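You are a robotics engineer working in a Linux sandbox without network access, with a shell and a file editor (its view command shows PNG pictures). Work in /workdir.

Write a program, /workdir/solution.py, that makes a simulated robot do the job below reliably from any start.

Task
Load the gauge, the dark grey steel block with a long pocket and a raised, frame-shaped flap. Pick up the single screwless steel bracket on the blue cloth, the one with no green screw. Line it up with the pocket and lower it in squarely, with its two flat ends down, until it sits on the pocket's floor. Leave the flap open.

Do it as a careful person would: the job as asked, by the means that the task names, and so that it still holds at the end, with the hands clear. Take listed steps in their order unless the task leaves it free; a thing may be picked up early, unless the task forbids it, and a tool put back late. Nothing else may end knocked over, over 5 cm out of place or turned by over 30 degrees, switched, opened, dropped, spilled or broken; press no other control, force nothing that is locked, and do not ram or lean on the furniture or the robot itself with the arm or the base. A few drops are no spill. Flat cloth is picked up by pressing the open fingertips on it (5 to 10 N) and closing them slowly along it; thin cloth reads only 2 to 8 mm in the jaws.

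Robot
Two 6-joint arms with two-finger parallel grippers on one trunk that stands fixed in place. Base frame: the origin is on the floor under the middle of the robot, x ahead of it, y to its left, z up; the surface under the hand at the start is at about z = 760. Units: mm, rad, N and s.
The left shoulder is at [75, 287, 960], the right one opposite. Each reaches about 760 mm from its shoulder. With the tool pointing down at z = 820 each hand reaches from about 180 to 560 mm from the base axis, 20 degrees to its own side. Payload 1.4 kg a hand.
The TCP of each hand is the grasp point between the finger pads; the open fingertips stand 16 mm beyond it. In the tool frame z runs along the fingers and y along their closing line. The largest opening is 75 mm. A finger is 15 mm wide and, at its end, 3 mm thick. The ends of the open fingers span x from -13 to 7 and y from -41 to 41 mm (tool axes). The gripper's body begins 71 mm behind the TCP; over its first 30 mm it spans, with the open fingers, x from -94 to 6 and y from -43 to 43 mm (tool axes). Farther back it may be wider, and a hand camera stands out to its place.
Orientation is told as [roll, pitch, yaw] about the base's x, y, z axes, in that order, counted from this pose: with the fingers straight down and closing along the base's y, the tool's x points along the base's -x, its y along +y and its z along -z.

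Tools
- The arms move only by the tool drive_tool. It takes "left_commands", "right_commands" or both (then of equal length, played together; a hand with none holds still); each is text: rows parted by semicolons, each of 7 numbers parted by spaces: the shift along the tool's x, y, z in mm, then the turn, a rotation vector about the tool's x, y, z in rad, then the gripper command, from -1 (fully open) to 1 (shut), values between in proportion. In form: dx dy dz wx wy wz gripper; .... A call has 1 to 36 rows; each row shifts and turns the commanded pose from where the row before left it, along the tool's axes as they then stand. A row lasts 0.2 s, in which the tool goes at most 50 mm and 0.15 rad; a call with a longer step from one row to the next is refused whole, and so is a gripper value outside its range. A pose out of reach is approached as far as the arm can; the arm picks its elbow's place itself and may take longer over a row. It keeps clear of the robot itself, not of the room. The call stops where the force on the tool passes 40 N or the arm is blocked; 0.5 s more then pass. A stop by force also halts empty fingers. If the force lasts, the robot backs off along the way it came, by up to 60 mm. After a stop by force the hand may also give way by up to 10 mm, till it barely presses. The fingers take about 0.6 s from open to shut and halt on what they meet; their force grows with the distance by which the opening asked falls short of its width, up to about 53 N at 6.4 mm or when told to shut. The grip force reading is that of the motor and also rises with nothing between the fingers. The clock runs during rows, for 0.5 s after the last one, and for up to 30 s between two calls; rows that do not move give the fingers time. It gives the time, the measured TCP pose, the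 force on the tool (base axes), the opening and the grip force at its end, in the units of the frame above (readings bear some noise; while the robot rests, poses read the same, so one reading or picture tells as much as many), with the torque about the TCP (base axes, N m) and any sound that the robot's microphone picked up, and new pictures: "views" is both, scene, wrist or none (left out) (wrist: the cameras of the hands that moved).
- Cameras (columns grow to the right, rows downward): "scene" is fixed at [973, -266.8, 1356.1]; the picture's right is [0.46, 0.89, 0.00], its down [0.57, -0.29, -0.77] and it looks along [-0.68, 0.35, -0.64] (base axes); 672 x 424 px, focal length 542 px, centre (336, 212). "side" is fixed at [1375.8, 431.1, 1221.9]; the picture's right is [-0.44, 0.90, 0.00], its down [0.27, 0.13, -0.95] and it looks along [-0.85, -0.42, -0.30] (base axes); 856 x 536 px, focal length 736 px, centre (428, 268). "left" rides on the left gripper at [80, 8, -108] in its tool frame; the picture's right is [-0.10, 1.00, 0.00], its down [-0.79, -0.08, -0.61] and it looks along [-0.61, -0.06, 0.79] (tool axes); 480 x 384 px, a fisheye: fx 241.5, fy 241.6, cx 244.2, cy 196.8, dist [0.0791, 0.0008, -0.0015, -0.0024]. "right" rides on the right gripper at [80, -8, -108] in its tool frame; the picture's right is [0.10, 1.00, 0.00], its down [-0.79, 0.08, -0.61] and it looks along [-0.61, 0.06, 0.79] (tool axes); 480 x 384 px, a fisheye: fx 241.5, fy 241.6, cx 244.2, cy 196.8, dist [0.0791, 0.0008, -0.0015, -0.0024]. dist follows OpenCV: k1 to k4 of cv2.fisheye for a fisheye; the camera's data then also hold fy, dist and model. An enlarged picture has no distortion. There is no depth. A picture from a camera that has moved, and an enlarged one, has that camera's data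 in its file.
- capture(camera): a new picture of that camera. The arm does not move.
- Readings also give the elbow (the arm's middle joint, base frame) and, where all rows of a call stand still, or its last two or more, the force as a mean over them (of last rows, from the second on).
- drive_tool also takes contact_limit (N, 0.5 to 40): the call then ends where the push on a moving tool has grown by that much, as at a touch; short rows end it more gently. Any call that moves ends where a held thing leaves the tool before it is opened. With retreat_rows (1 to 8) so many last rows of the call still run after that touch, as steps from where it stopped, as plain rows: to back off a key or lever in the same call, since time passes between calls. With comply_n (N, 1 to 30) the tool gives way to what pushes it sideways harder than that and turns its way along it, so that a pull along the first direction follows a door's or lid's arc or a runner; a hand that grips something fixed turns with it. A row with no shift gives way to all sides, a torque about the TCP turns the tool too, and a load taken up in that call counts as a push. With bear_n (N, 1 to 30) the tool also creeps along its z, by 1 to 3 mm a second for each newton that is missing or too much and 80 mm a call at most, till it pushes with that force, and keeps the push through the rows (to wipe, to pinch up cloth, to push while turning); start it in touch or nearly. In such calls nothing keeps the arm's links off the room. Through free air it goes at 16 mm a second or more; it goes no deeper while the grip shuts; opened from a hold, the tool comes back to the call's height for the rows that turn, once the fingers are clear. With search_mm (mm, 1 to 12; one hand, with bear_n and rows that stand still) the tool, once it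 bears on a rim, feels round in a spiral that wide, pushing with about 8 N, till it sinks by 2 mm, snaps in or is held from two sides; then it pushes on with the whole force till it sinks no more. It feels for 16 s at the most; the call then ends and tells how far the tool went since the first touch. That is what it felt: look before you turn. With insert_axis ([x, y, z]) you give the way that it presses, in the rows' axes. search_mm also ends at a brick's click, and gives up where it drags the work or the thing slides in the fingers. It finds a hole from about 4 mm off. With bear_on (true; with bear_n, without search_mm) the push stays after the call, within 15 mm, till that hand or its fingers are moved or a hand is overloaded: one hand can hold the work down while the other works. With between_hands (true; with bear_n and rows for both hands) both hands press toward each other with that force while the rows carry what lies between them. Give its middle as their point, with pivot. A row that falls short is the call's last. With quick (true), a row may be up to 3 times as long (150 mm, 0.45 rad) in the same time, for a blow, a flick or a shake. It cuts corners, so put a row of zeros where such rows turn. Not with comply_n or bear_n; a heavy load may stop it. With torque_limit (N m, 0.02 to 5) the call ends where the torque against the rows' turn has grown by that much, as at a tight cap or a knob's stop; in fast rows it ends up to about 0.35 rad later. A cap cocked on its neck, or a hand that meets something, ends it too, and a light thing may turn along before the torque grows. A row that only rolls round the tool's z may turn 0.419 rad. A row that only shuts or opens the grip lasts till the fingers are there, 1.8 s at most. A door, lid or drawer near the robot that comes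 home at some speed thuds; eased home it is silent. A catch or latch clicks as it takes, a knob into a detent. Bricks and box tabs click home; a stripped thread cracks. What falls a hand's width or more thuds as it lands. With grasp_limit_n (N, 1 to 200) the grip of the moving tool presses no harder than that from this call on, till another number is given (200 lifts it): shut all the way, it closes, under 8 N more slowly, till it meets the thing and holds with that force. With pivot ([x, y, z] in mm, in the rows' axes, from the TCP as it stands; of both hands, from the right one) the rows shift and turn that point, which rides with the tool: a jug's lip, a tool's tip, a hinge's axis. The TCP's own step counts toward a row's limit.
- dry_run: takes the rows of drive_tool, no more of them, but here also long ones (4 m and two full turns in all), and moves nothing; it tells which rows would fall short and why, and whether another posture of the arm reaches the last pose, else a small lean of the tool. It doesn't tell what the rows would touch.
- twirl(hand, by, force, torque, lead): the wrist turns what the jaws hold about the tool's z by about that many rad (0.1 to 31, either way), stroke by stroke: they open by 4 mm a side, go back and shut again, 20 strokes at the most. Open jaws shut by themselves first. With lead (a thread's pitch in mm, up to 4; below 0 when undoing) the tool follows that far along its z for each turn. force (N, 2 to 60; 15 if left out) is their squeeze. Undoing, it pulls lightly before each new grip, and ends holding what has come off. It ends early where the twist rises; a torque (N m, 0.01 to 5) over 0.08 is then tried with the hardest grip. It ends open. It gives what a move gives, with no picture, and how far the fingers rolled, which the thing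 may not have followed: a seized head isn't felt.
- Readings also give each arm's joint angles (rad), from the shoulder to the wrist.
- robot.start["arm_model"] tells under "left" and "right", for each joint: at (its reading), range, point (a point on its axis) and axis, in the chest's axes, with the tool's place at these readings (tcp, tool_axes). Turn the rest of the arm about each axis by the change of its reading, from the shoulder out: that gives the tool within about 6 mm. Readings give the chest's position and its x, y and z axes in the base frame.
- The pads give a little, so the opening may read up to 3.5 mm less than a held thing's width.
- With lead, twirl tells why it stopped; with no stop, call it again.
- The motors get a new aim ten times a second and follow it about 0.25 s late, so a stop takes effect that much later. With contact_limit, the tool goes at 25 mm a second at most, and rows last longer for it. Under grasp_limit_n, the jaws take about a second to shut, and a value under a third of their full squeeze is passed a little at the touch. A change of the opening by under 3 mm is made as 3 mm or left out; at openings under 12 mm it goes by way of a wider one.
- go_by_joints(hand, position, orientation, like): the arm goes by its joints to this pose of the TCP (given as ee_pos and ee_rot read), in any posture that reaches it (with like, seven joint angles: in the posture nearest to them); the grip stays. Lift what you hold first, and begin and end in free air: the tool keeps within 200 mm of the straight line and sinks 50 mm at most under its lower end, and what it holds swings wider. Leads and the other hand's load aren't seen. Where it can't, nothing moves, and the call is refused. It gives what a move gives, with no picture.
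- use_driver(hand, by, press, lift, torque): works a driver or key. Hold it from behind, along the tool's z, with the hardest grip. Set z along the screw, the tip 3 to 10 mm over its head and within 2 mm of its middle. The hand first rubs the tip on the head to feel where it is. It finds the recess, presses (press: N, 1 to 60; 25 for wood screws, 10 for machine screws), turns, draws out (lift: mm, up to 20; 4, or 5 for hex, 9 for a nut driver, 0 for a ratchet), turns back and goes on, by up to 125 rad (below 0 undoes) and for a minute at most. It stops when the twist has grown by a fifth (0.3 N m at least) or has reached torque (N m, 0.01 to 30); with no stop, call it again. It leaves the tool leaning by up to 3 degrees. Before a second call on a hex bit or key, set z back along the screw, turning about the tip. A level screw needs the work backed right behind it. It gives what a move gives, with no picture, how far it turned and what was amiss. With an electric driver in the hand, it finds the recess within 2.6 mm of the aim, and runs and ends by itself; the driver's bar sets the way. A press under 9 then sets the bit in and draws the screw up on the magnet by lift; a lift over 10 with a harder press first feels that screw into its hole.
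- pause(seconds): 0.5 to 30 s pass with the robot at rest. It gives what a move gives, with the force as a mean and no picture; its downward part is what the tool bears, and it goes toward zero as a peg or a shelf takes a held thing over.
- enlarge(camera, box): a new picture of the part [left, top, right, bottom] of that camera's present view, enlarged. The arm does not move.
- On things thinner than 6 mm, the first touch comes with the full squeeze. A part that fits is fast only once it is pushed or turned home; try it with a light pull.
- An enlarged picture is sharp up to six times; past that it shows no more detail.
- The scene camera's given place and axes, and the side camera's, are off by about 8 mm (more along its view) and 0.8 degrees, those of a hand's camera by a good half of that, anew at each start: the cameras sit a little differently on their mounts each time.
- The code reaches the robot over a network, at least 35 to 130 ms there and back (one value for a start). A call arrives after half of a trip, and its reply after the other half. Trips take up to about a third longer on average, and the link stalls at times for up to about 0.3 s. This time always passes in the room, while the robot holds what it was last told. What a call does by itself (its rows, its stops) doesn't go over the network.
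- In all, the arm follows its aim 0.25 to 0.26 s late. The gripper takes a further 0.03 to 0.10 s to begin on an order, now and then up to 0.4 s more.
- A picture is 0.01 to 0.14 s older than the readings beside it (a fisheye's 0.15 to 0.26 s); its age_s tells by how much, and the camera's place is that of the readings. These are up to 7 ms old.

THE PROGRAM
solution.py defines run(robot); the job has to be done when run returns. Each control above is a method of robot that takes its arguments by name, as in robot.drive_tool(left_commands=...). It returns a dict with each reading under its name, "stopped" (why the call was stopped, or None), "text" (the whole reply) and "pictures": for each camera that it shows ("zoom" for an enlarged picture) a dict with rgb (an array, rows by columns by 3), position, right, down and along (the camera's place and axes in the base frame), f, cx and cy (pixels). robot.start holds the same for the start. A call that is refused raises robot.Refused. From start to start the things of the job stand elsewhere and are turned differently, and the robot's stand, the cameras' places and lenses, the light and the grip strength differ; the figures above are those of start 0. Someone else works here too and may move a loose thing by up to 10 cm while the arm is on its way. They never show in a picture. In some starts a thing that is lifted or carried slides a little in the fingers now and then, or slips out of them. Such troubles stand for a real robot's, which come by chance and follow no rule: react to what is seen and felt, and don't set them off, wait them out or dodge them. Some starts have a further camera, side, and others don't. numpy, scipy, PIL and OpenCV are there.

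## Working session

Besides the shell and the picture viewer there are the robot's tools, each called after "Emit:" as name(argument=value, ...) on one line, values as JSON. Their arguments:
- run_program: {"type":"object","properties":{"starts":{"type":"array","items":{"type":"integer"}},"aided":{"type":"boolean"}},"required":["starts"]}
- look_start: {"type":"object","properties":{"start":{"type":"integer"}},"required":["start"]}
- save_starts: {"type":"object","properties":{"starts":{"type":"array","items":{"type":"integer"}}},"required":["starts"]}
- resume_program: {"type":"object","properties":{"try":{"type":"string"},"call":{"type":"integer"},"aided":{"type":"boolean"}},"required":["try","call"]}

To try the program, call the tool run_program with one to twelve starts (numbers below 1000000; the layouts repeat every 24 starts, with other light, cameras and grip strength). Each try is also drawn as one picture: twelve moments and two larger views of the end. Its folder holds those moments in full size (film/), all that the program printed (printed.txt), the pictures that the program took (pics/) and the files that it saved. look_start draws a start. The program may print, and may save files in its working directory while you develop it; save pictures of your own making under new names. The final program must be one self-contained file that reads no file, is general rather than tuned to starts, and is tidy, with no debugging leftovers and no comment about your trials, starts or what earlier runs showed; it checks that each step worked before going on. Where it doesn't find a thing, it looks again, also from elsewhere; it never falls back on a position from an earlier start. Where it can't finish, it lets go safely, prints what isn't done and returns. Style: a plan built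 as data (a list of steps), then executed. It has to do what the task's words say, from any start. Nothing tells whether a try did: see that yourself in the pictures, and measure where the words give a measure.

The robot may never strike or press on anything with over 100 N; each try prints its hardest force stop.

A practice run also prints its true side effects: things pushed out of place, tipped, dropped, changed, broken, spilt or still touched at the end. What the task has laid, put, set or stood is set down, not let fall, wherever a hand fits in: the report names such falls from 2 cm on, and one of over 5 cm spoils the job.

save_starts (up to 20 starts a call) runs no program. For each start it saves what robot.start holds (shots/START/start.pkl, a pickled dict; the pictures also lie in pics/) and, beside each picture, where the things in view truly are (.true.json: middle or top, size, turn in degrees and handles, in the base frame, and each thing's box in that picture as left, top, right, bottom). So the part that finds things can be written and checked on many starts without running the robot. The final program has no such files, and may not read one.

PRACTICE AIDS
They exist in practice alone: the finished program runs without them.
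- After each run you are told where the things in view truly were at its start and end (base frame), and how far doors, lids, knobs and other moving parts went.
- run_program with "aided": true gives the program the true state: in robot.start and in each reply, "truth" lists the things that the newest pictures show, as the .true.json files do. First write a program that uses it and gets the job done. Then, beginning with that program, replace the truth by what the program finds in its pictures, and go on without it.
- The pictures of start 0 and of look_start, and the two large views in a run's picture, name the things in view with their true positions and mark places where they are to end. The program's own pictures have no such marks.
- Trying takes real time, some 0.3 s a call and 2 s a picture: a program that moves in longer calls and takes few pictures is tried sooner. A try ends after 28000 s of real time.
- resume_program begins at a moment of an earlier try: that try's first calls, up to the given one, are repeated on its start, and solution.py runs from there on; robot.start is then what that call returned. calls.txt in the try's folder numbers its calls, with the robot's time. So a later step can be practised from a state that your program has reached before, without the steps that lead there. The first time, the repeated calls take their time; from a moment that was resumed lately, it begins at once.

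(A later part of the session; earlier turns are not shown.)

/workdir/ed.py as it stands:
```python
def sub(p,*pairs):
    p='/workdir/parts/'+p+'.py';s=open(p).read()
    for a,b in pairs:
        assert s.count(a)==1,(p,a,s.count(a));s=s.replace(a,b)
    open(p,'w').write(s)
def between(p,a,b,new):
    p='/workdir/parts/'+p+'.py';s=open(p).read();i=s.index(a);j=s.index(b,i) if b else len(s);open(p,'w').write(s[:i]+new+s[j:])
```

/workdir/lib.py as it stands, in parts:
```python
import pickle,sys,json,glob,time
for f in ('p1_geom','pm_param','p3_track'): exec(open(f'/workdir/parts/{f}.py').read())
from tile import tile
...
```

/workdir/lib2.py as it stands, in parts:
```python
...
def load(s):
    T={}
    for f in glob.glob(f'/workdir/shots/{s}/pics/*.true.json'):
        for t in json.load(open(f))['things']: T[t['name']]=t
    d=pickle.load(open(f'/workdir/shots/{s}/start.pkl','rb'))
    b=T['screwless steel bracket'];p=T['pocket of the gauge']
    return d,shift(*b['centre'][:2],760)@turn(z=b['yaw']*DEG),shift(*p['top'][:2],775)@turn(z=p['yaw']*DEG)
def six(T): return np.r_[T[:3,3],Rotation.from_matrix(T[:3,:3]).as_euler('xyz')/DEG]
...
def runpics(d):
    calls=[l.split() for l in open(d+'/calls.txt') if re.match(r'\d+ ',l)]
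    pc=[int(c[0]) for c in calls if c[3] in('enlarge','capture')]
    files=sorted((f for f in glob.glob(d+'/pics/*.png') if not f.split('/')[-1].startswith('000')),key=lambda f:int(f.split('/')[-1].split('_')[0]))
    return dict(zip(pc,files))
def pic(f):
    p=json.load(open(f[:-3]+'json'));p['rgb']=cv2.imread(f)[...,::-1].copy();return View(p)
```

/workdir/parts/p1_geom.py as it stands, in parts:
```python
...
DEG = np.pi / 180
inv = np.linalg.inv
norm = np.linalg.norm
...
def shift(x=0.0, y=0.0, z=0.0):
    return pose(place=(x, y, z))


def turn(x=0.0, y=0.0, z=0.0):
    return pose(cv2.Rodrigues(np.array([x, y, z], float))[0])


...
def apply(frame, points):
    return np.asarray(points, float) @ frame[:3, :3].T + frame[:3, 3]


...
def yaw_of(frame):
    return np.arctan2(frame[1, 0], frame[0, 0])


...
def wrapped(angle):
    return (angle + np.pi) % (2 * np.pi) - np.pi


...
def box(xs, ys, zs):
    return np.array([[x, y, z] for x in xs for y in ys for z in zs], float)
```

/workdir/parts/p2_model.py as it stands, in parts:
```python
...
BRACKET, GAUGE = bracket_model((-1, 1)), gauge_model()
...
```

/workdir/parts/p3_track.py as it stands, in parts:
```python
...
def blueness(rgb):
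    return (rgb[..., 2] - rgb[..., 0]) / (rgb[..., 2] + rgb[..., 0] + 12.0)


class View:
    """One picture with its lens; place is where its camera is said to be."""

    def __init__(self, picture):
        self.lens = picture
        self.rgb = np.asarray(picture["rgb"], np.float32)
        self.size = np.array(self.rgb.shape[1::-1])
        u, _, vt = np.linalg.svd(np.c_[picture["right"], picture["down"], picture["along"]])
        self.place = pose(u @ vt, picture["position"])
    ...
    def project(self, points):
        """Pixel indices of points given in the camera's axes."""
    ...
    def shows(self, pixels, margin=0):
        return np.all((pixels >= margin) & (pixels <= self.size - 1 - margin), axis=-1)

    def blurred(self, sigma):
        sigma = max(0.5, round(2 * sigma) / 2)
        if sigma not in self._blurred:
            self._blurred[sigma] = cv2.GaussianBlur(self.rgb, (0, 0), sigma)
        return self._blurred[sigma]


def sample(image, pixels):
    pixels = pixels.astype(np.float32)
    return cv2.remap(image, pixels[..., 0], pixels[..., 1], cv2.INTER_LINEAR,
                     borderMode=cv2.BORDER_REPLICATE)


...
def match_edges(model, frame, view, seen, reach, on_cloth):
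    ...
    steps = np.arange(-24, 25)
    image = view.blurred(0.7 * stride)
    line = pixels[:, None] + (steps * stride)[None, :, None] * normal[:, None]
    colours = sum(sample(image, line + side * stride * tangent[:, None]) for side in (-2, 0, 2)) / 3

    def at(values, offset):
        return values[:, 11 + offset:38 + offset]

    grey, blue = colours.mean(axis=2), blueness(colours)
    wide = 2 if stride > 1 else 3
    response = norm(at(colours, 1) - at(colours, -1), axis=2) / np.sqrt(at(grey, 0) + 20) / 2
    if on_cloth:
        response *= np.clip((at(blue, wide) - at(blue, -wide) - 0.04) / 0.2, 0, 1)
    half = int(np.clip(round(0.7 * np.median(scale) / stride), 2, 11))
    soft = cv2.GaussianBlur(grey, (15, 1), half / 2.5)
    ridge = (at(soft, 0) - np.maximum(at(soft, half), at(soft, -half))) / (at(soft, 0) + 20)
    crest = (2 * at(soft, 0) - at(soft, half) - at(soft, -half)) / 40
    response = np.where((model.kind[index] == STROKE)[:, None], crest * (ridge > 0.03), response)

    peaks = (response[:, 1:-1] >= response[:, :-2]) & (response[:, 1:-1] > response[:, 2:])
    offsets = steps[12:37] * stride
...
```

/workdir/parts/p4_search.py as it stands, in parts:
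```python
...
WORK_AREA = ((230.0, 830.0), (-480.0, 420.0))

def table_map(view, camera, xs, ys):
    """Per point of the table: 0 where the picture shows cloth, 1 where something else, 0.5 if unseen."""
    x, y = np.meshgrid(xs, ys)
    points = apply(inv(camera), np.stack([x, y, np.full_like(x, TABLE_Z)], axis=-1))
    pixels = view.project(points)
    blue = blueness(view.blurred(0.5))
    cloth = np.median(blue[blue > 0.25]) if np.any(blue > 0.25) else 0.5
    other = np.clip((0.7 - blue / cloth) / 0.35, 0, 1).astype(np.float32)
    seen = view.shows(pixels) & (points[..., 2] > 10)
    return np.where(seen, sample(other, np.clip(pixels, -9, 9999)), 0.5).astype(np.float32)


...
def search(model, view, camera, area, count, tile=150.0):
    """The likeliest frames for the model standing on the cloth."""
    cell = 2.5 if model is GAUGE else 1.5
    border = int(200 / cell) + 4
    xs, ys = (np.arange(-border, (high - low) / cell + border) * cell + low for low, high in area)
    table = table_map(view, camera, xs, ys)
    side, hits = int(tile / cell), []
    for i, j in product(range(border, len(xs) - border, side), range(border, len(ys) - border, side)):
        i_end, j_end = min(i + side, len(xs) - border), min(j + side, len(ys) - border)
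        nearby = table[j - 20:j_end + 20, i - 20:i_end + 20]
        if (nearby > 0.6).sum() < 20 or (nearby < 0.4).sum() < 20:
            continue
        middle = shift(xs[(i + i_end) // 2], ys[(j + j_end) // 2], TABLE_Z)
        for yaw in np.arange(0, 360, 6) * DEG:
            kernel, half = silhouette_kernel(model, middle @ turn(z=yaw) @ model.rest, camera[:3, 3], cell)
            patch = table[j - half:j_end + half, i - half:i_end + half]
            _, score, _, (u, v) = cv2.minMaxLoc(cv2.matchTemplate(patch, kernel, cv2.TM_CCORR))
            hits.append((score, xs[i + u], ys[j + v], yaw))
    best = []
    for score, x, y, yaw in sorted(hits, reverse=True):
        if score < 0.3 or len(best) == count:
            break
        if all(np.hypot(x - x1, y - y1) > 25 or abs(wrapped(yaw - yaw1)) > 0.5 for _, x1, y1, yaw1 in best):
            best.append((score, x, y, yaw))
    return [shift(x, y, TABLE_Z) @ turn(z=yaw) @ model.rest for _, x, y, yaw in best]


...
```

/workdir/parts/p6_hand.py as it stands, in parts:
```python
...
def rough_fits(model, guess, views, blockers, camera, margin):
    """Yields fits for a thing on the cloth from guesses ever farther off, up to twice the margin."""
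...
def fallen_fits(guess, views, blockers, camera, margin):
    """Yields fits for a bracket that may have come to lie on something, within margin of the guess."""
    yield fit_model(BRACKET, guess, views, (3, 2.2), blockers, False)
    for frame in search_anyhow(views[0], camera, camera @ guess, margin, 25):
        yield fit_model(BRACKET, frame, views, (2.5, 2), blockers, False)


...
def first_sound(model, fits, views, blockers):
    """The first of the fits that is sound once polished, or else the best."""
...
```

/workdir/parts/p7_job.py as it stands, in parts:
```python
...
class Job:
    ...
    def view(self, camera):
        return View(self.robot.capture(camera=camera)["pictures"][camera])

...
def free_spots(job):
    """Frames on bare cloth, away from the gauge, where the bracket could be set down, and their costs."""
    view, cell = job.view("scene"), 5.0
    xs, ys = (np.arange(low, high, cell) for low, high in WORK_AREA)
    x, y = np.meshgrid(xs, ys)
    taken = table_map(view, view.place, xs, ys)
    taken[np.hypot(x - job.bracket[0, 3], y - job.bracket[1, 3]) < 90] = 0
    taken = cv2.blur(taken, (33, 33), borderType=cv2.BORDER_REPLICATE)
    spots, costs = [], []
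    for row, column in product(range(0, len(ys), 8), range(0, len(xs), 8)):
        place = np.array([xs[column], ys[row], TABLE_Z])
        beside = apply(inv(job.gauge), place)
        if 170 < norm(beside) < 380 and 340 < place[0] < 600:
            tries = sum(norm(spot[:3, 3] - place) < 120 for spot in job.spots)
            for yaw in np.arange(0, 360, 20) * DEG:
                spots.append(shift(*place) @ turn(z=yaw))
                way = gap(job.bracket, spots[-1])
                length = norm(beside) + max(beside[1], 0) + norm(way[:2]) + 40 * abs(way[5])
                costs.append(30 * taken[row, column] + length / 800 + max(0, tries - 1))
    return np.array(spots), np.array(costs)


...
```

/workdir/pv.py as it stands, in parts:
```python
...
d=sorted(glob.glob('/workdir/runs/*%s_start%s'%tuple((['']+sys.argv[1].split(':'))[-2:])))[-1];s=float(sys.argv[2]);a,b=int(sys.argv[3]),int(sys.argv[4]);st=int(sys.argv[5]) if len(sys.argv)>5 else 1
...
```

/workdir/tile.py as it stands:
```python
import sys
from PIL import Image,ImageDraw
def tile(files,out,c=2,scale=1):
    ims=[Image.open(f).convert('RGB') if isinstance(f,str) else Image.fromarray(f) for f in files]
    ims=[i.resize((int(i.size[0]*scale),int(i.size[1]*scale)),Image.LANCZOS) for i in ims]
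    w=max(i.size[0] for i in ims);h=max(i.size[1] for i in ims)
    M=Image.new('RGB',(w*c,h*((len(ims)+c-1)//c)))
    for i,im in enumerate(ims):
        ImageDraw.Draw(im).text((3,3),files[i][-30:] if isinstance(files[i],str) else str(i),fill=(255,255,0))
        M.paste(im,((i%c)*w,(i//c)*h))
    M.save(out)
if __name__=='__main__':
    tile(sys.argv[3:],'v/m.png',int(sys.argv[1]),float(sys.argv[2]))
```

Emit:
run_program(starts=[168,169,170,171,172,173,174,175,176,177,178,179])

```text
start 168: the program ran to its end; ended at 250 s after 180 calls; force stops 0; side effects: none; picture: runs/037_start168/film.png
truly, at the start (base frame, mm): screwless steel bracket middle [609.0, 75.0, 770.0], turned 24.0 degrees; pocket of the gauge top [574.0, -87.0, 769.0], turned -126.0 degrees; brown liner paper middle [420.0, 450.0, 760.0], its own corners [[556.0, 289.0, 760.0], [533.0, 629.0, 760.0], [283.0, 611.0, 760.0], [307.0, 272.0, 760.0]], 100% lying open; flap of the gauge middle [601.0, -107.0, 821.0], turned to 100.0 degrees (shut 0.0, open 100.0); steel pocket gauge middle [571.0, -84.0, 772.0], turned -126.0 degrees
truly, at the end (base frame, mm): screwless steel bracket middle [574.0, -87.0, 780.0], turned 53.0 degrees; pocket of the gauge top [574.0, -87.0, 769.0], turned -127.0 degrees; brown liner paper middle [420.0, 450.0, 760.0], its own corners [[556.0, 289.0, 760.0], [533.0, 629.0, 760.0], [283.0, 611.0, 760.0], [307.0, 272.0, 760.0]], 100% lying open; cream rag middle [540.0, -493.0, 777.0], its own corners [[533.0, -516.0, 761.0], [449.0, -506.0, 779.0], [533.0, -363.0, 761.0], [624.0, -503.0, 761.0]], 35% lying open
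truly, parts that move: flap of the gauge turns from 0 (shut) to 100 (open) degrees: 100 at the start, 100 to 100 on the way, 100 at the end
Could not pick up the bracket: the bracket needs another grip.

start 169: the program ran to its end; ended at 128 s after 81 calls; force stops 0; side effects: none; picture: runs/037_start169/film.png
truly, at the start (base frame, mm): screwless steel bracket middle [426.0, 110.0, 770.0], turned 98.0 degrees; pocket of the gauge top [638.0, -71.0, 769.0], turned -69.0 degrees; brown liner paper middle [420.0, 450.0, 760.0], its own corners [[557.0, 289.0, 760.0], [533.0, 628.0, 760.0], [283.0, 611.0, 760.0], [307.0, 272.0, 760.0]], 100% lying open
truly, at the end (base frame, mm): screwless steel bracket middle [638.0, -71.0, 780.0], turned 111.0 degrees; pocket of the gauge top [638.0, -71.0, 769.0], turned -69.0 degrees; brown liner paper middle [420.0, 450.0, 760.0], its own corners [[557.0, 289.0, 760.0], [533.0, 628.0, 760.0], [283.0, 611.0, 760.0], [307.0, 272.0, 760.0]], 100% lying open; cream rag middle [540.0, -493.0, 777.0], its own corners [[533.0, -516.0, 761.0], [449.0, -507.0, 779.0], [533.0, -364.0, 761.0], [624.0, -503.0, 761.0]], 35% lying open
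truly, parts that move: flap of the gauge turns from 0 (shut) to 100 (open) degrees: 100 at the start, 100 to 100 on the way, 100 at the end

start 170: the program ran to its end; ended at 164 s after 112 calls; force stops 0; side effects: none; picture: runs/037_start170/film.png
truly, at the start (base frame, mm): screwless steel bracket middle [583.0, 50.0, 770.0], turned -78.0 degrees; pocket of the gauge top [507.0, -241.0, 769.0], turned 138.0 degrees; flap of the gauge middle [484.0, -266.0, 821.0], turned to 100.0 degrees (shut 0.0, open 100.0); brown liner paper middle [470.0, 400.0, 760.0], its own corners [[607.0, 239.0, 760.0], [583.0, 578.0, 760.0], [333.0, 561.0, 760.0], [357.0, 222.0, 760.0]], 100% lying open; steel pocket gauge middle [510.0, -238.0, 772.0], turned 138.0 degrees
truly, at the end (base frame, mm): screwless steel bracket middle [508.0, -241.0, 780.0], turned 138.0 degrees; pocket of the gauge top [508.0, -241.0, 769.0], turned 138.0 degrees; flap of the gauge middle [485.0, -266.0, 821.0], turned to 100.0 degrees (shut 0.0, open 100.0); brown liner paper middle [470.0, 400.0, 760.0], its own corners [[607.0, 239.0, 760.0], [583.0, 578.0, 760.0], [333.0, 561.0, 760.0], [357.0, 222.0, 760.0]], 100% lying open; steel pocket gauge middle [510.0, -238.0, 772.0], turned 138.0 degrees; cream rag middle [590.0, -543.0, 777.0], its own corners [[583.0, -566.0, 761.0], [499.0, -557.0, 779.0], [583.0, -414.0, 761.0], [674.0, -553.0, 761.0]], 35% lying open
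truly, parts that move: flap of the gauge turns from 0 (shut) to 100 (open) degrees: 100 at the start, 100 to 100 on the way, 100 at the end

start 171: the program ran to its end; ended at 178 s after 116 calls; force stops 0; side effects: none; picture: runs/037_start171/film.png
truly, at the start (base frame, mm): screwless steel bracket middle [502.0, -68.0, 770.0], turned -115.0 degrees; pocket of the gauge top [480.0, -208.0, 769.0], turned 32.0 degrees; flap of the gauge middle [462.0, -179.0, 821.0], turned to 100.0 degrees (shut 0.0, open 100.0); steel pocket gauge middle [482.0, -211.0, 772.0], turned 32.0 degrees; brown liner paper middle [470.0, 350.0, 760.0], its own corners [[607.0, 189.0, 760.0], [583.0, 528.0, 760.0], [333.0, 511.0, 760.0], [357.0, 172.0, 760.0]], 100% lying open
truly, at the end (base frame, mm): screwless steel bracket middle [480.0, -208.0, 780.0], turned -148.0 degrees; pocket of the gauge top [480.0, -208.0, 769.0], turned 32.0 degrees; brown liner paper middle [470.0, 350.0, 760.0], its own corners [[607.0, 189.0, 760.0], [583.0, 528.0, 760.0], [333.0, 511.0, 760.0], [357.0, 172.0, 760.0]], 100% lying open; flap of the gauge middle [462.0, -179.0, 821.0], turned to 100.0 degrees (shut 0.0, open 100.0); steel pocket gauge middle [482.0, -211.0, 772.0], turned 32.0 degrees; cream rag middle [590.0, -593.0, 777.0], its own corners [[583.0, -616.0, 761.0], [499.0, -607.0, 779.0], [583.0, -464.0, 761.0], [674.0, -603.0, 761.0]], 35% lying open
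truly, parts that move: flap of the gauge turns from 0 (shut) to 100 (open) degrees: 100 at the start, 100 to 100 on the way, 100 at the end

start 172: the program ran to its end; ended at 105 s after 80 calls; force stops 0; side effects: none; picture: runs/037_start172/film.png
truly, at the start (base frame, mm): screwless steel bracket middle [456.0, 114.0, 770.0], turned -72.0 degrees; pocket of the gauge top [544.0, -90.0, 769.0], turned 152.0 degrees; flap of the gauge middle [528.0, -120.0, 821.0], turned to 100.0 degrees (shut 0.0, open 100.0); steel pocket gauge middle [546.0, -86.0, 772.0], turned 152.0 degrees; brown liner paper middle [420.0, 400.0, 760.0], its own corners [[556.0, 239.0, 760.0], [533.0, 579.0, 760.0], [283.0, 561.0, 760.0], [307.0, 222.0, 760.0]], 100% lying open
truly, at the end (base frame, mm): screwless steel bracket middle [544.0, -90.0, 780.0], turned -28.0 degrees; pocket of the gauge top [544.0, -90.0, 769.0], turned 152.0 degrees; brown liner paper middle [420.0, 400.0, 760.0], its own corners [[556.0, 239.0, 760.0], [533.0, 579.0, 760.0], [283.0, 561.0, 760.0], [307.0, 222.0, 760.0]], 100% lying open; cream rag middle [540.0, -543.0, 777.0], its own corners [[533.0, -566.0, 761.0], [449.0, -556.0, 779.0], [533.0, -413.0, 761.0], [624.0, -553.0, 761.0]], 35% lying open; flap of the gauge middle [528.0, -120.0, 821.0], turned to 100.0 degrees (shut 0.0, open 100.0)
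truly, parts that move: flap of the gauge turns from 0 (shut) to 100 (open) degrees: 100 at the start, 100 to 100 on the way, 100 at the end

start 173: the program ran to its end; ended at 178 s after 126 calls; force stops 0; side effects: none; picture: runs/037_start173/film.png
truly, at the start (base frame, mm): screwless steel bracket middle [445.0, 124.0, 770.0], turned -162.0 degrees; pocket of the gauge top [410.0, 9.0, 769.0], turned -30.0 degrees; flap of the gauge middle [427.0, 38.0, 821.0], turned to 100.0 degrees (shut 0.0, open 100.0); steel pocket gauge middle [408.0, 6.0, 772.0], turned -30.0 degrees; brown liner paper middle [420.0, 450.0, 760.0], its own corners [[557.0, 289.0, 760.0], [533.0, 628.0, 760.0], [283.0, 611.0, 760.0], [307.0, 272.0, 760.0]], 100% lying open
truly, at the end (base frame, mm): screwless steel bracket middle [410.0, 9.0, 780.0], turned -30.0 degrees; pocket of the gauge top [410.0, 9.0, 769.0], turned -30.0 degrees; brown liner paper middle [420.0, 450.0, 760.0], its own corners [[557.0, 289.0, 760.0], [533.0, 628.0, 760.0], [283.0, 611.0, 760.0], [307.0, 272.0, 760.0]], 100% lying open; cream rag middle [540.0, -493.0, 777.0], its own corners [[533.0, -516.0, 761.0], [449.0, -507.0, 779.0], [533.0, -364.0, 761.0], [624.0, -503.0, 761.0]], 35% lying open; flap of the gauge middle [427.0, 38.0, 821.0], turned to 100.0 degrees (shut 0.0, open 100.0)
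truly, parts that move: flap of the gauge turns from 0 (shut) to 100 (open) degrees: 100 at the start, 100 to 100 on the way, 100 at the end
Could not pick up the bracket: the bracket is not where it was.

start 174: the program ran to its end; ended at 661 s after 674 calls; force stops 0; side effects: none; picture: runs/037_start174/film.png
truly, at the start (base frame, mm): screwless steel bracket middle [430.0, 66.0, 770.0], turned 161.0 degrees; pocket of the gauge top [454.0, -38.0, 769.0], turned 19.0 degrees; flap of the gauge middle [443.0, -6.0, 821.0], turned to 100.0 degrees (shut 0.0, open 100.0); steel pocket gauge middle [455.0, -42.0, 772.0], turned 19.0 degrees; brown liner paper middle [470.0, 400.0, 760.0], its own corners [[607.0, 239.0, 760.0], [583.0, 578.0, 760.0], [333.0, 561.0, 760.0], [357.0, 222.0, 760.0]], 100% lying open
truly, at the end (base frame, mm): screwless steel bracket middle [434.0, 277.0, 771.0], turned 77.0 degrees; pocket of the gauge top [454.0, -38.0, 769.0], turned 19.0 degrees; brown liner paper middle [470.0, 400.0, 760.0], its own corners [[607.0, 239.0, 760.0], [583.0, 578.0, 760.0], [333.0, 561.0, 760.0], [357.0, 222.0, 761.0]], 100% lying open; cream rag middle [590.0, -543.0, 777.0], its own corners [[583.0, -566.0, 761.0], [499.0, -557.0, 779.0], [583.0, -414.0, 761.0], [674.0, -553.0, 761.0]], 35% lying open; steel pocket gauge middle [455.0, -42.0, 772.0], turned 19.0 degrees; flap of the gauge middle [443.0, -6.0, 821.0], turned to 100.0 degrees (shut 0.0, open 100.0)
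truly, parts that move: flap of the gauge turns from 0 (shut) to 100 (open) degrees: 100 at the start, 100 to 100 on the way, 100 at the end
Could not set it down for a better grip: the left hand stopped: stopped in row 36 (left hand): the held thing left the tool; the commanded pose is now the measured one.
Could not pick up the bracket: the bracket is not where it was.
Could not find the gauge and the bracket: the screwless bracket is nowhere to be seen.
Could not find the gauge and the bracket: the screwless bracket is nowhere to be seen.
Could not find the gauge and the bracket: the screwless bracket is nowhere to be seen.
Not done: the bracket does not sit in the gauge's pocket.

start 175: the program ran to its end; ended at 107 s after 83 calls; force stops 0; side effects: none; picture: runs/037_start175/film.png
truly, at the start (base frame, mm): screwless steel bracket middle [356.0, 116.0, 770.0], turned -112.0 degrees; pocket of the gauge top [348.0, -134.0, 769.0], turned -64.0 degrees; flap of the gauge middle [379.0, -119.0, 821.0], turned to 100.0 degrees (shut 0.0, open 100.0); steel pocket gauge middle [344.0, -136.0, 772.0], turned -64.0 degrees; brown liner paper middle [370.0, 400.0, 760.0], its own corners [[506.0, 239.0, 760.0], [483.0, 578.0, 760.0], [233.0, 561.0, 760.0], [257.0, 222.0, 760.0]], 100% lying open
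truly, at the end (base frame, mm): screwless steel bracket middle [348.0, -134.0, 780.0], turned -65.0 degrees; pocket of the gauge top [348.0, -134.0, 769.0], turned -64.0 degrees; brown liner paper middle [370.0, 400.0, 760.0], its own corners [[506.0, 239.0, 760.0], [483.0, 578.0, 760.0], [233.0, 561.0, 760.0], [257.0, 222.0, 760.0]], 100% lying open; flap of the gauge middle [379.0, -119.0, 821.0], turned to 100.0 degrees (shut 0.0, open 100.0); steel pocket gauge middle [344.0, -136.0, 772.0], turned -64.0 degrees; cream rag middle [490.0, -543.0, 777.0], its own corners [[483.0, -566.0, 761.0], [399.0, -556.0, 779.0], [483.0, -413.0, 761.0], [574.0, -553.0, 761.0]], 35% lying open
truly, parts that move: flap of the gauge turns from 0 (shut) to 100 (open) degrees: 100 at the start, 100 to 100 on the way, 100 at the end

start 176: the program ran to its end; ended at 124 s after 79 calls; force stops 0; side effects: none; picture: runs/037_start176/film.png
truly, at the start (base frame, mm): screwless steel bracket middle [325.0, 100.0, 770.0], turned 90.0 degrees; pocket of the gauge top [424.0, -80.0, 769.0], turned 56.0 degrees; flap of the gauge middle [396.0, -61.0, 821.0], turned to 100.0 degrees (shut 0.0, open 100.0); steel pocket gauge middle [427.0, -82.0, 772.0], turned 56.0 degrees; brown liner paper middle [470.0, 400.0, 760.0], its own corners [[606.0, 239.0, 760.0], [583.0, 579.0, 760.0], [333.0, 561.0, 760.0], [357.0, 222.0, 760.0]], 100% lying open
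truly, at the end (base frame, mm): screwless steel bracket middle [424.0, -80.0, 780.0], turned 56.0 degrees; pocket of the gauge top [424.0, -80.0, 769.0], turned 56.0 degrees; brown liner paper middle [470.0, 400.0, 760.0], its own corners [[606.0, 239.0, 760.0], [583.0, 579.0, 760.0], [333.0, 561.0, 760.0], [357.0, 222.0, 760.0]], 100% lying open; flap of the gauge middle [396.0, -61.0, 821.0], turned to 100.0 degrees (shut 0.0, open 100.0); steel pocket gauge middle [427.0, -82.0, 772.0], turned 56.0 degrees; cream rag middle [590.0, -543.0, 777.0], its own corners [[583.0, -566.0, 761.0], [499.0, -556.0, 779.0], [583.0, -413.0, 761.0], [674.0, -553.0, 761.0]], 35% lying open
truly, parts that move: flap of the gauge turns from 0 (shut) to 100 (open) degrees: 100 at the start, 100 to 100 on the way, 100 at the end

start 177: the program ran to its end; ended at 162 s after 116 calls; force stops 0; side effects: none; picture: runs/037_start177/film.png
truly, at the start (base frame, mm): screwless steel bracket middle [661.0, 149.0, 770.0], turned -179.0 degrees; pocket of the gauge top [478.0, -163.0, 769.0], turned 120.0 degrees; flap of the gauge middle [449.0, -180.0, 821.0], turned to 100.0 degrees (shut 0.0, open 100.0); brown liner paper middle [420.0, 450.0, 760.0], its own corners [[556.0, 289.0, 760.0], [533.0, 629.0, 760.0], [283.0, 611.0, 760.0], [307.0, 272.0, 760.0]], 100% lying open; steel pocket gauge middle [482.0, -161.0, 772.0], turned 120.0 degrees
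truly, at the end (base frame, mm): screwless steel bracket middle [478.0, -163.0, 780.0], turned 120.0 degrees; pocket of the gauge top [478.0, -163.0, 769.0], turned 120.0 degrees; brown liner paper middle [420.0, 450.0, 760.0], its own corners [[556.0, 289.0, 760.0], [533.0, 629.0, 760.0], [283.0, 611.0, 760.0], [307.0, 272.0, 760.0]], 100% lying open; flap of the gauge middle [449.0, -180.0, 821.0], turned to 100.0 degrees (shut 0.0, open 100.0); cream rag middle [540.0, -493.0, 777.0], its own corners [[533.0, -516.0, 761.0], [449.0, -506.0, 779.0], [533.0, -363.0, 761.0], [624.0, -503.0, 761.0]], 35% lying open; steel pocket gauge middle [482.0, -161.0, 772.0], turned 120.0 degrees
truly, parts that move: flap of the gauge turns from 0 (shut) to 100 (open) degrees: 100 at the start, 100 to 100 on the way, 100 at the end

start 178: the program ran to its end; ended at 113 s after 80 calls; force stops 0; side effects: none; picture: runs/037_start178/film.png
truly, at the start (base frame, mm): screwless steel bracket middle [423.0, 17.0, 770.0], turned 150.0 degrees; pocket of the gauge top [427.0, -144.0, 769.0], turned -162.0 degrees; flap of the gauge middle [437.0, -176.0, 821.0], turned to 100.0 degrees (shut 0.0, open 100.0); steel pocket gauge middle [426.0, -140.0, 772.0], turned -162.0 degrees; brown liner paper middle [470.0, 350.0, 760.0], its own corners [[607.0, 189.0, 760.0], [583.0, 528.0, 760.0], [333.0, 511.0, 760.0], [357.0, 172.0, 760.0]], 100% lying open
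truly, at the end (base frame, mm): screwless steel bracket middle [427.0, -144.0, 780.0], turned 18.0 degrees; pocket of the gauge top [427.0, -144.0, 769.0], turned -162.0 degrees; brown liner paper middle [470.0, 350.0, 760.0], its own corners [[607.0, 189.0, 760.0], [583.0, 528.0, 760.0], [333.0, 511.0, 760.0], [357.0, 172.0, 760.0]], 100% lying open; flap of the gauge middle [437.0, -176.0, 821.0], turned to 100.0 degrees (shut 0.0, open 100.0); steel pocket gauge middle [426.0, -140.0, 772.0], turned -162.0 degrees; cream rag middle [590.0, -593.0, 777.0], its own corners [[583.0, -616.0, 761.0], [499.0, -607.0, 779.0], [583.0, -464.0, 761.0], [674.0, -603.0, 761.0]], 35% lying open
truly, parts that move: flap of the gauge turns from 0 (shut) to 100 (open) degrees: 100 at the start, 100 to 100 on the way, 100 at the end

start 179: the program ran to its end; ended at 267 s after 157 calls; force stops 0; side effects: none; picture: runs/037_start179/film.png
truly, at the start (base frame, mm): screwless steel bracket middle [652.0, 79.0, 770.0], turned 177.0 degrees; pocket of the gauge top [516.0, -188.0, 769.0], turned -91.0 degrees; flap of the gauge middle [550.0, -188.0, 821.0], turned to 100.0 degrees (shut 0.0, open 100.0); steel pocket gauge middle [512.0, -188.0, 772.0], turned -91.0 degrees; brown liner paper middle [420.0, 400.0, 760.0], its own corners [[556.0, 239.0, 760.0], [533.0, 579.0, 760.0], [283.0, 561.0, 760.0], [307.0, 222.0, 760.0]], 100% lying open
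truly, at the end (base frame, mm): screwless steel bracket middle [516.0, -187.0, 780.0], turned 89.0 degrees; pocket of the gauge top [516.0, -188.0, 769.0], turned -91.0 degrees; brown liner paper middle [420.0, 400.0, 760.0], its own corners [[556.0, 239.0, 760.0], [533.0, 579.0, 760.0], [283.0, 561.0, 760.0], [307.0, 222.0, 760.0]], 100% lying open; cream rag middle [540.0, -543.0, 777.0], its own corners [[533.0, -566.0, 761.0], [449.0, -556.0, 779.0], [533.0, -413.0, 761.0], [624.0, -553.0, 761.0]], 35% lying open; flap of the gauge middle [550.0, -188.0, 821.0], turned to 100.0 degrees (shut 0.0, open 100.0); steel pocket gauge middle [512.0, -188.0, 772.0], turned -91.0 degrees
truly, parts that move: flap of the gauge turns from 0 (shut) to 100 (open) degrees: 100 at the start, 100 to 100 on the way, 100 at the end
Could not line it up with the pocket: the right hand stopped: stopped in row 17 (right hand): the held thing left the tool; the commanded pose is now the measured one.
Could not pick up the bracket: the bracket is not where it was.
Could not make a plan: the bracket is out of reach.
```

```bash
cd /workdir; cat pv.py; sed -n '20,50p' runs/037_start174/calls.txt | paste -s -d' ' | cut -c1-900; python3 pv.py 174 0.65 22 60
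```

```text
# pv.py START scale first last [step] : the program's own pictures by call number
import sys,glob,cv2,numpy as np,re
d=sorted(glob.glob('/workdir/runs/*%s_start%s'%tuple((['']+sys.argv[1].split(':'))[-2:])))[-1];s=float(sys.argv[2]);a,b=int(sys.argv[3]),int(sys.argv[4]);st=int(sys.argv[5]) if len(sys.argv)>5 else 1
calls=[l.split() for l in open(d+'/calls.txt') if re.match(r'\d+ ',l)]
pc=[(int(c[0]),c[1]) for c in calls if c[3] in('enlarge','capture')]
files=sorted((f for f in glob.glob(d+'/pics/*.png') if not f.split('/')[-1].startswith('000')),key=lambda f:int(f.split('/')[-1].split('_')[0]))
print(len(pc),len(files))
ims=[]
for (n,t),f in [x for x in zip(pc,files) if a<=x[0][0]<=b][::st]:
    im=cv2.imread(f);k=s*480/im.shape[1];im=cv2.resize(im,None,fx=k,fy=k,interpolation=cv2.INTER_AREA)
    im=np.clip(255*(im/255.)**.7,0,255).astype(np.uint8)
    cv2.putText(im,f'{n} {t}s',(5,14),0,.5,(0,255,255));ims.append(im)
c=min(len(ims),int(1950/(480*s)));h=max(i.shape[0] for i in ims);w=max(i.shape[1] for i in ims)
M=np.zeros((h*((len(ims)+c-1)//c),w*c,3),np.uint8)
for i,im in enumerate(ims): M[i//c*h:i//c*h+im.shape[0],i%c*w:i%c*w+im.shape[1]]=im
cv2.imwrite(sys.argv[6] if len(sys.argv)>6 else 'v/m.png',M)
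20 27.9 s drive_tool 21 28.9 s drive_tool 22 28.9 s enlarge 23 30.4 s drive_tool 24 31.4 s drive_tool 25 32.4 s drive_tool 26 32.4 s enlarge 27 33.4 s drive_tool 28 34.4 s drive_tool 29 35.4 s drive_tool 30 36.3 s drive_tool 31 37.3 s drive_tool 32 38.3 s drive_tool 33 39.2 s drive_tool 34 40.2 s drive_tool 35 41.6 s drive_tool 36 43.1 s drive_tool 37 43.2 s enlarge 38 52.5 s drive_tool 39 53.5 s drive_tool 40 55.1 s drive_tool 41 55.1 s capture 42 56.0 s enlarge 43 57.9 s drive_tool 44 57.9 s enlarge 45 81.5 s capture 46 85.6 s drive_tool 47 90.2 s drive_tool 48 90.2 s enlarge 49 96.4 s drive_tool 50 100.0 s drive_tool
596 596
```

View /workdir/v/m.png

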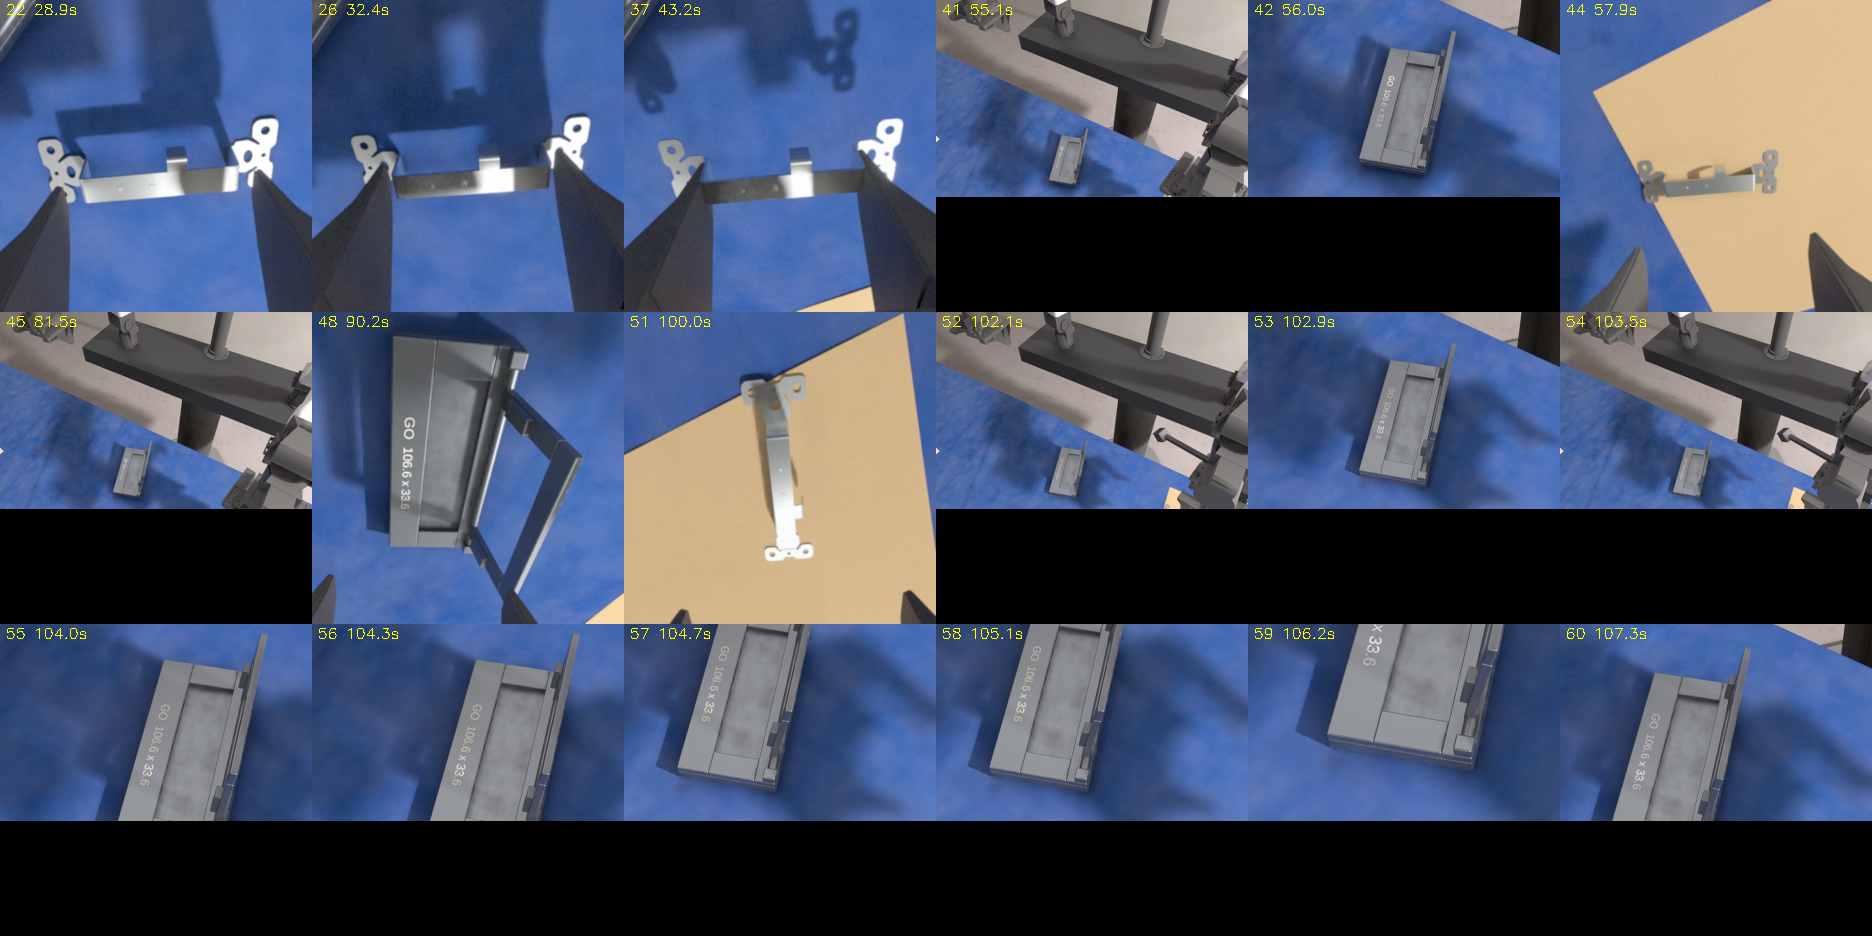

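```bash
cd /workdir && cat > t36.py <<'E'
from lib2 import *
R=[]
for s in sorted(map(int,os.listdir('shots'))):
    try: d,B,G=load(s)
    except Exception: continue
    T={t['name']:t for f in glob.glob(f'shots/{s}/pics/*.true.json') for t in json.load(open(f))['things']}
    if 'brown liner paper' not in T: continue
    c=T['brown liner paper']['centre']
    for cam,p in d['pictures'].items():
        v=View(p);b=blueness(v.blurred(.5)).astype(np.float32)
        def at(P):
            u=v.project(apply(inv(v.place),P));u=u[v.shows(u,3)];return sample(b,u[None])[0] if len(u)>20 else np.array([np.nan])
        pa=at(box(c[0]+np.arange(-90,90,8),c[1]+np.arange(-130,0,8),(760,)));st=at(apply(B,box(np.arange(-60,60,1.5),np.arange(-25,25,1.5),(10,))));ga=at(apply(G,box(np.arange(-50,50,3),np.arange(-25,15,3),(0,))))
        if np.std(pa)<.03: R.append((s,list(d['pictures']).index(cam),np.median(pa),np.percentile(st,4),np.median(ga),np.median(b[b>.25])))
R=np.array(R);print(len(R));print(np.nanpercentile(R[:,2:],[0,2,10,50,90,98,100],axis=0).round(2));print(np.nanpercentile(R[:,3]/R[:,2],[50,90,98,100]),np.nanpercentile(R[:,3]-R[:,2],[0,2,10,50]))
E
python3 t36.py; python3 pv.py 179 0.65 58 96
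```

```text
96
[[-0.36 -0.27 -0.08  0.4 ]
 [-0.32 -0.09 -0.02  0.45]
 [-0.31 -0.05 -0.    0.46]
 [-0.28 -0.02  0.03  0.49]
 [-0.24  0.02  0.06  0.51]
 [-0.19  0.05  0.09  0.53]
 [-0.16  0.11  0.15  0.58]]
[0.055 0.153 0.247 0.99 ] [0.003 0.193 0.233 0.265]
71 71
```

View /workdir/v/m.png

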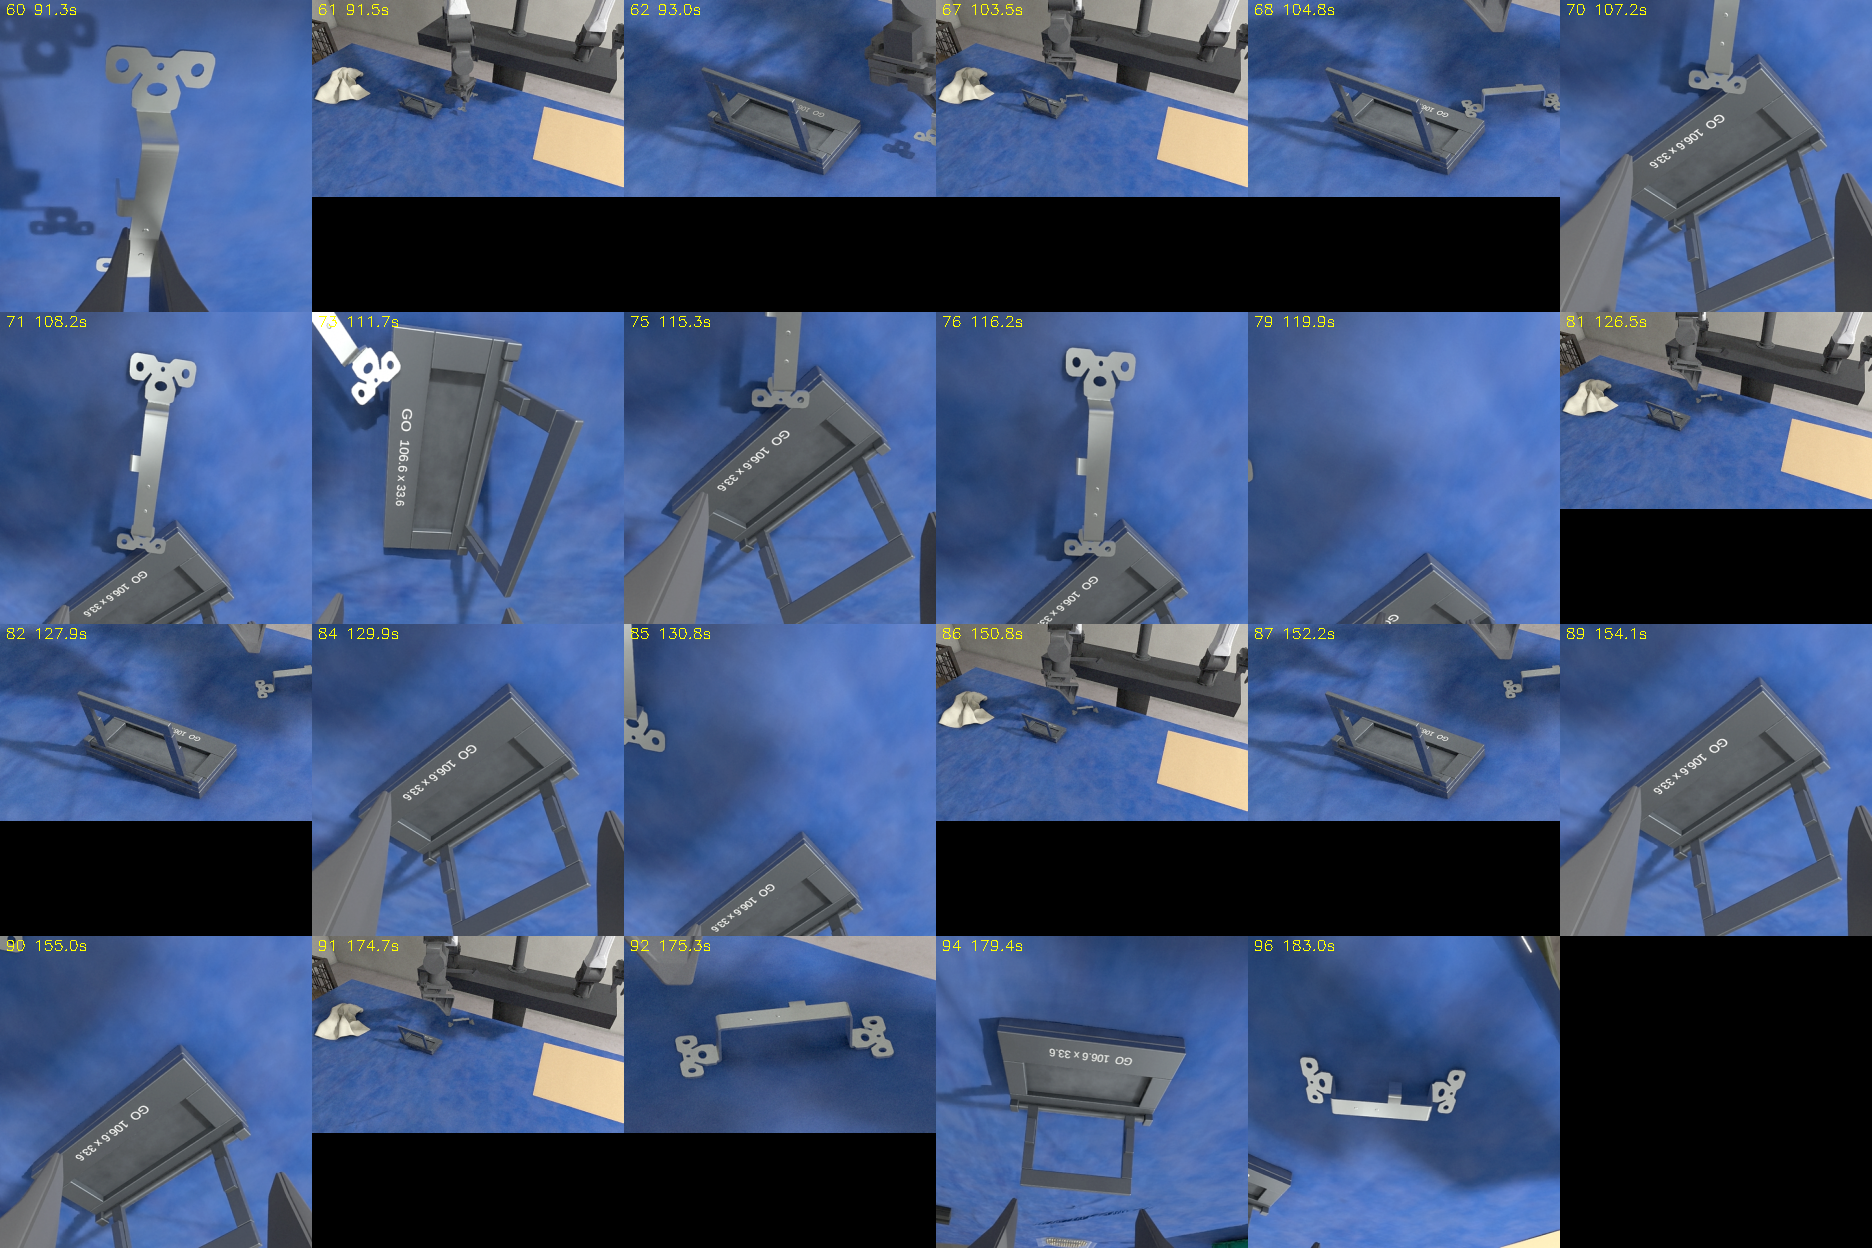

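```bash
cd /workdir && cat > e.py <<'E'
from ed import *
sub('p3_track',
('''class View:''','''def bareness(rgb):
    """About 0.5 on the blue cloth and on brown paper that lies on it, and about 0 on steel."""
    blue = blueness(rgb)
    return np.maximum(blue, np.minimum(-4 * (blue + 0.13), 0.5))


class View:'''),
("grey, blue = colours.mean(axis=2), blueness(colours)","grey, bare = colours.mean(axis=2), bareness(colours)"),
("at(blue, wide) - at(blue, -wide)","at(bare, wide) - at(bare, -wide)"))
sub('p4_search',
("def table_map(view, camera, xs, ys):","def table_map(view, camera, xs, ys, tint):"),
("0 where the picture shows cloth, 1 where something else, 0.5 if unseen.","0 where the picture shows that tint, 1 where something else, 0.5 if unseen."),
("""    blue = blueness(view.blurred(0.5))
    cloth = np.median(blue[blue > 0.25]) if np.any(blue > 0.25) else 0.5
    other = np.clip((0.7 - blue / cloth) / 0.35, 0, 1).astype(np.float32)
""","""    tints = tint(view.blurred(0.5))
    usual = np.median(tints[tints > 0.25]) if np.any(tints > 0.25) else 0.5
    other = np.clip((0.7 - tints / usual) / 0.35, 0, 1).astype(np.float32)
"""),
("table = table_map(view, camera, xs, ys)","table = table_map(view, camera, xs, ys, bareness)"))
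sub('p7_job',("table_map(view, view.place, xs, ys)","table_map(view, view.place, xs, ys, blueness)"))
E
python3 e.py
cat > t37.py <<'E'
import lib2
from lib2 import *
part=int(sys.argv[1]);new=lib2.bareness;C=Counter()
for s in sorted(map(int,os.listdir('shots')))[part::2]:
    try: d,B,G=load(s)
    except Exception: continue
    for cam in [c for c in('scene','side') if c in d['pictures']]:
        v=View(d['pictures'][cam])
        for nm,m,T in (('B',BRACKET,B),('G',GAUGE,G)):
            r=[]
            for lib2.bareness in (blueness,new):
                r.append(next((k for k,f in enumerate(search(m,v,v.place,WORK_AREA,4)) if norm((f-T)[:2,3])<60 and abs(wrapped(2*(yaw_of(f)-yaw_of(T))))<.5),9))
            C[cam,nm,*r]+=1
print(sorted(C.items()))
E
cat > t38.py <<'E'
from lib2 import *
P=runpics('runs/037_start174');T=shift(434,277,760)@turn(z=77*DEG)
for n in (44,51):
    v=pic(P[n]);g=inv(v.place)@T;f=first_sound(BRACKET,rough_fits(BRACKET,g,[v],[],v.place,40),[v],[]);print(n,f[1:],six(v.place@f.frame).round())
P=runpics('runs/037_start179');G=shift(516,-188,775)@turn(z=-91*DEG)
v=pic(P[76]);fr=search(BRACKET,v,v.place,((380,500),(-200,-40)),1)[0];f=first_sound(BRACKET,fallen_fits(inv(v.place)@fr,[v],[],v.place,30),[v],[]);T=v.place@f.frame;print(76,f[1:],six(T).round())
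for n in (79,85):
    v=pic(P[n]);f=first_sound(BRACKET,fallen_fits(inv(v.place)@T,[v],[],v.place,45),[v],[]);print(n,f[1:],six(v.place@f.frame).round())
E
python3 t38.py; (timeout 500 python3 t37.py 0 > /tmp/a.txt 2>&1 & timeout 500 python3 t37.py 1 > /tmp/b.txt 2>&1; wait); cat /tmp/a.txt /tmp/b.txt
```

```text
44 (np.float64(0.953775474608808), 415) [417. 284. 764.   4.   1.  79.]
51 (np.float64(0.9776788711214939), 407) [421. 270. 760.   3.   1.  79.]
76 (np.float64(0.9612827586293512), 424) [ 438. -116.  763.   -4.    5.  132.]
79 (np.float64(0.41794103332564864), 149) [ 493. -154.  773.  -99.   -3.   92.]
85 (np.float64(0.43466432156908347), 182) [ 489. -156.  782.  -96.    4.   88.]
[(('scene', 'B', 0, 0), 20), (('scene', 'G', 0, 0), 20), (('side', 'B', 0, 0), 19), (('side', 'B', 9, 9), 1), (('side', 'G', 0, 0), 20)]
[(('scene', 'B', 0, 0), 20), (('scene', 'G', 0, 0), 20), (('side', 'B', 0, 0), 19), (('side', 'B', 2, 2), 1), (('side', 'G', 0, 0), 20)]
```

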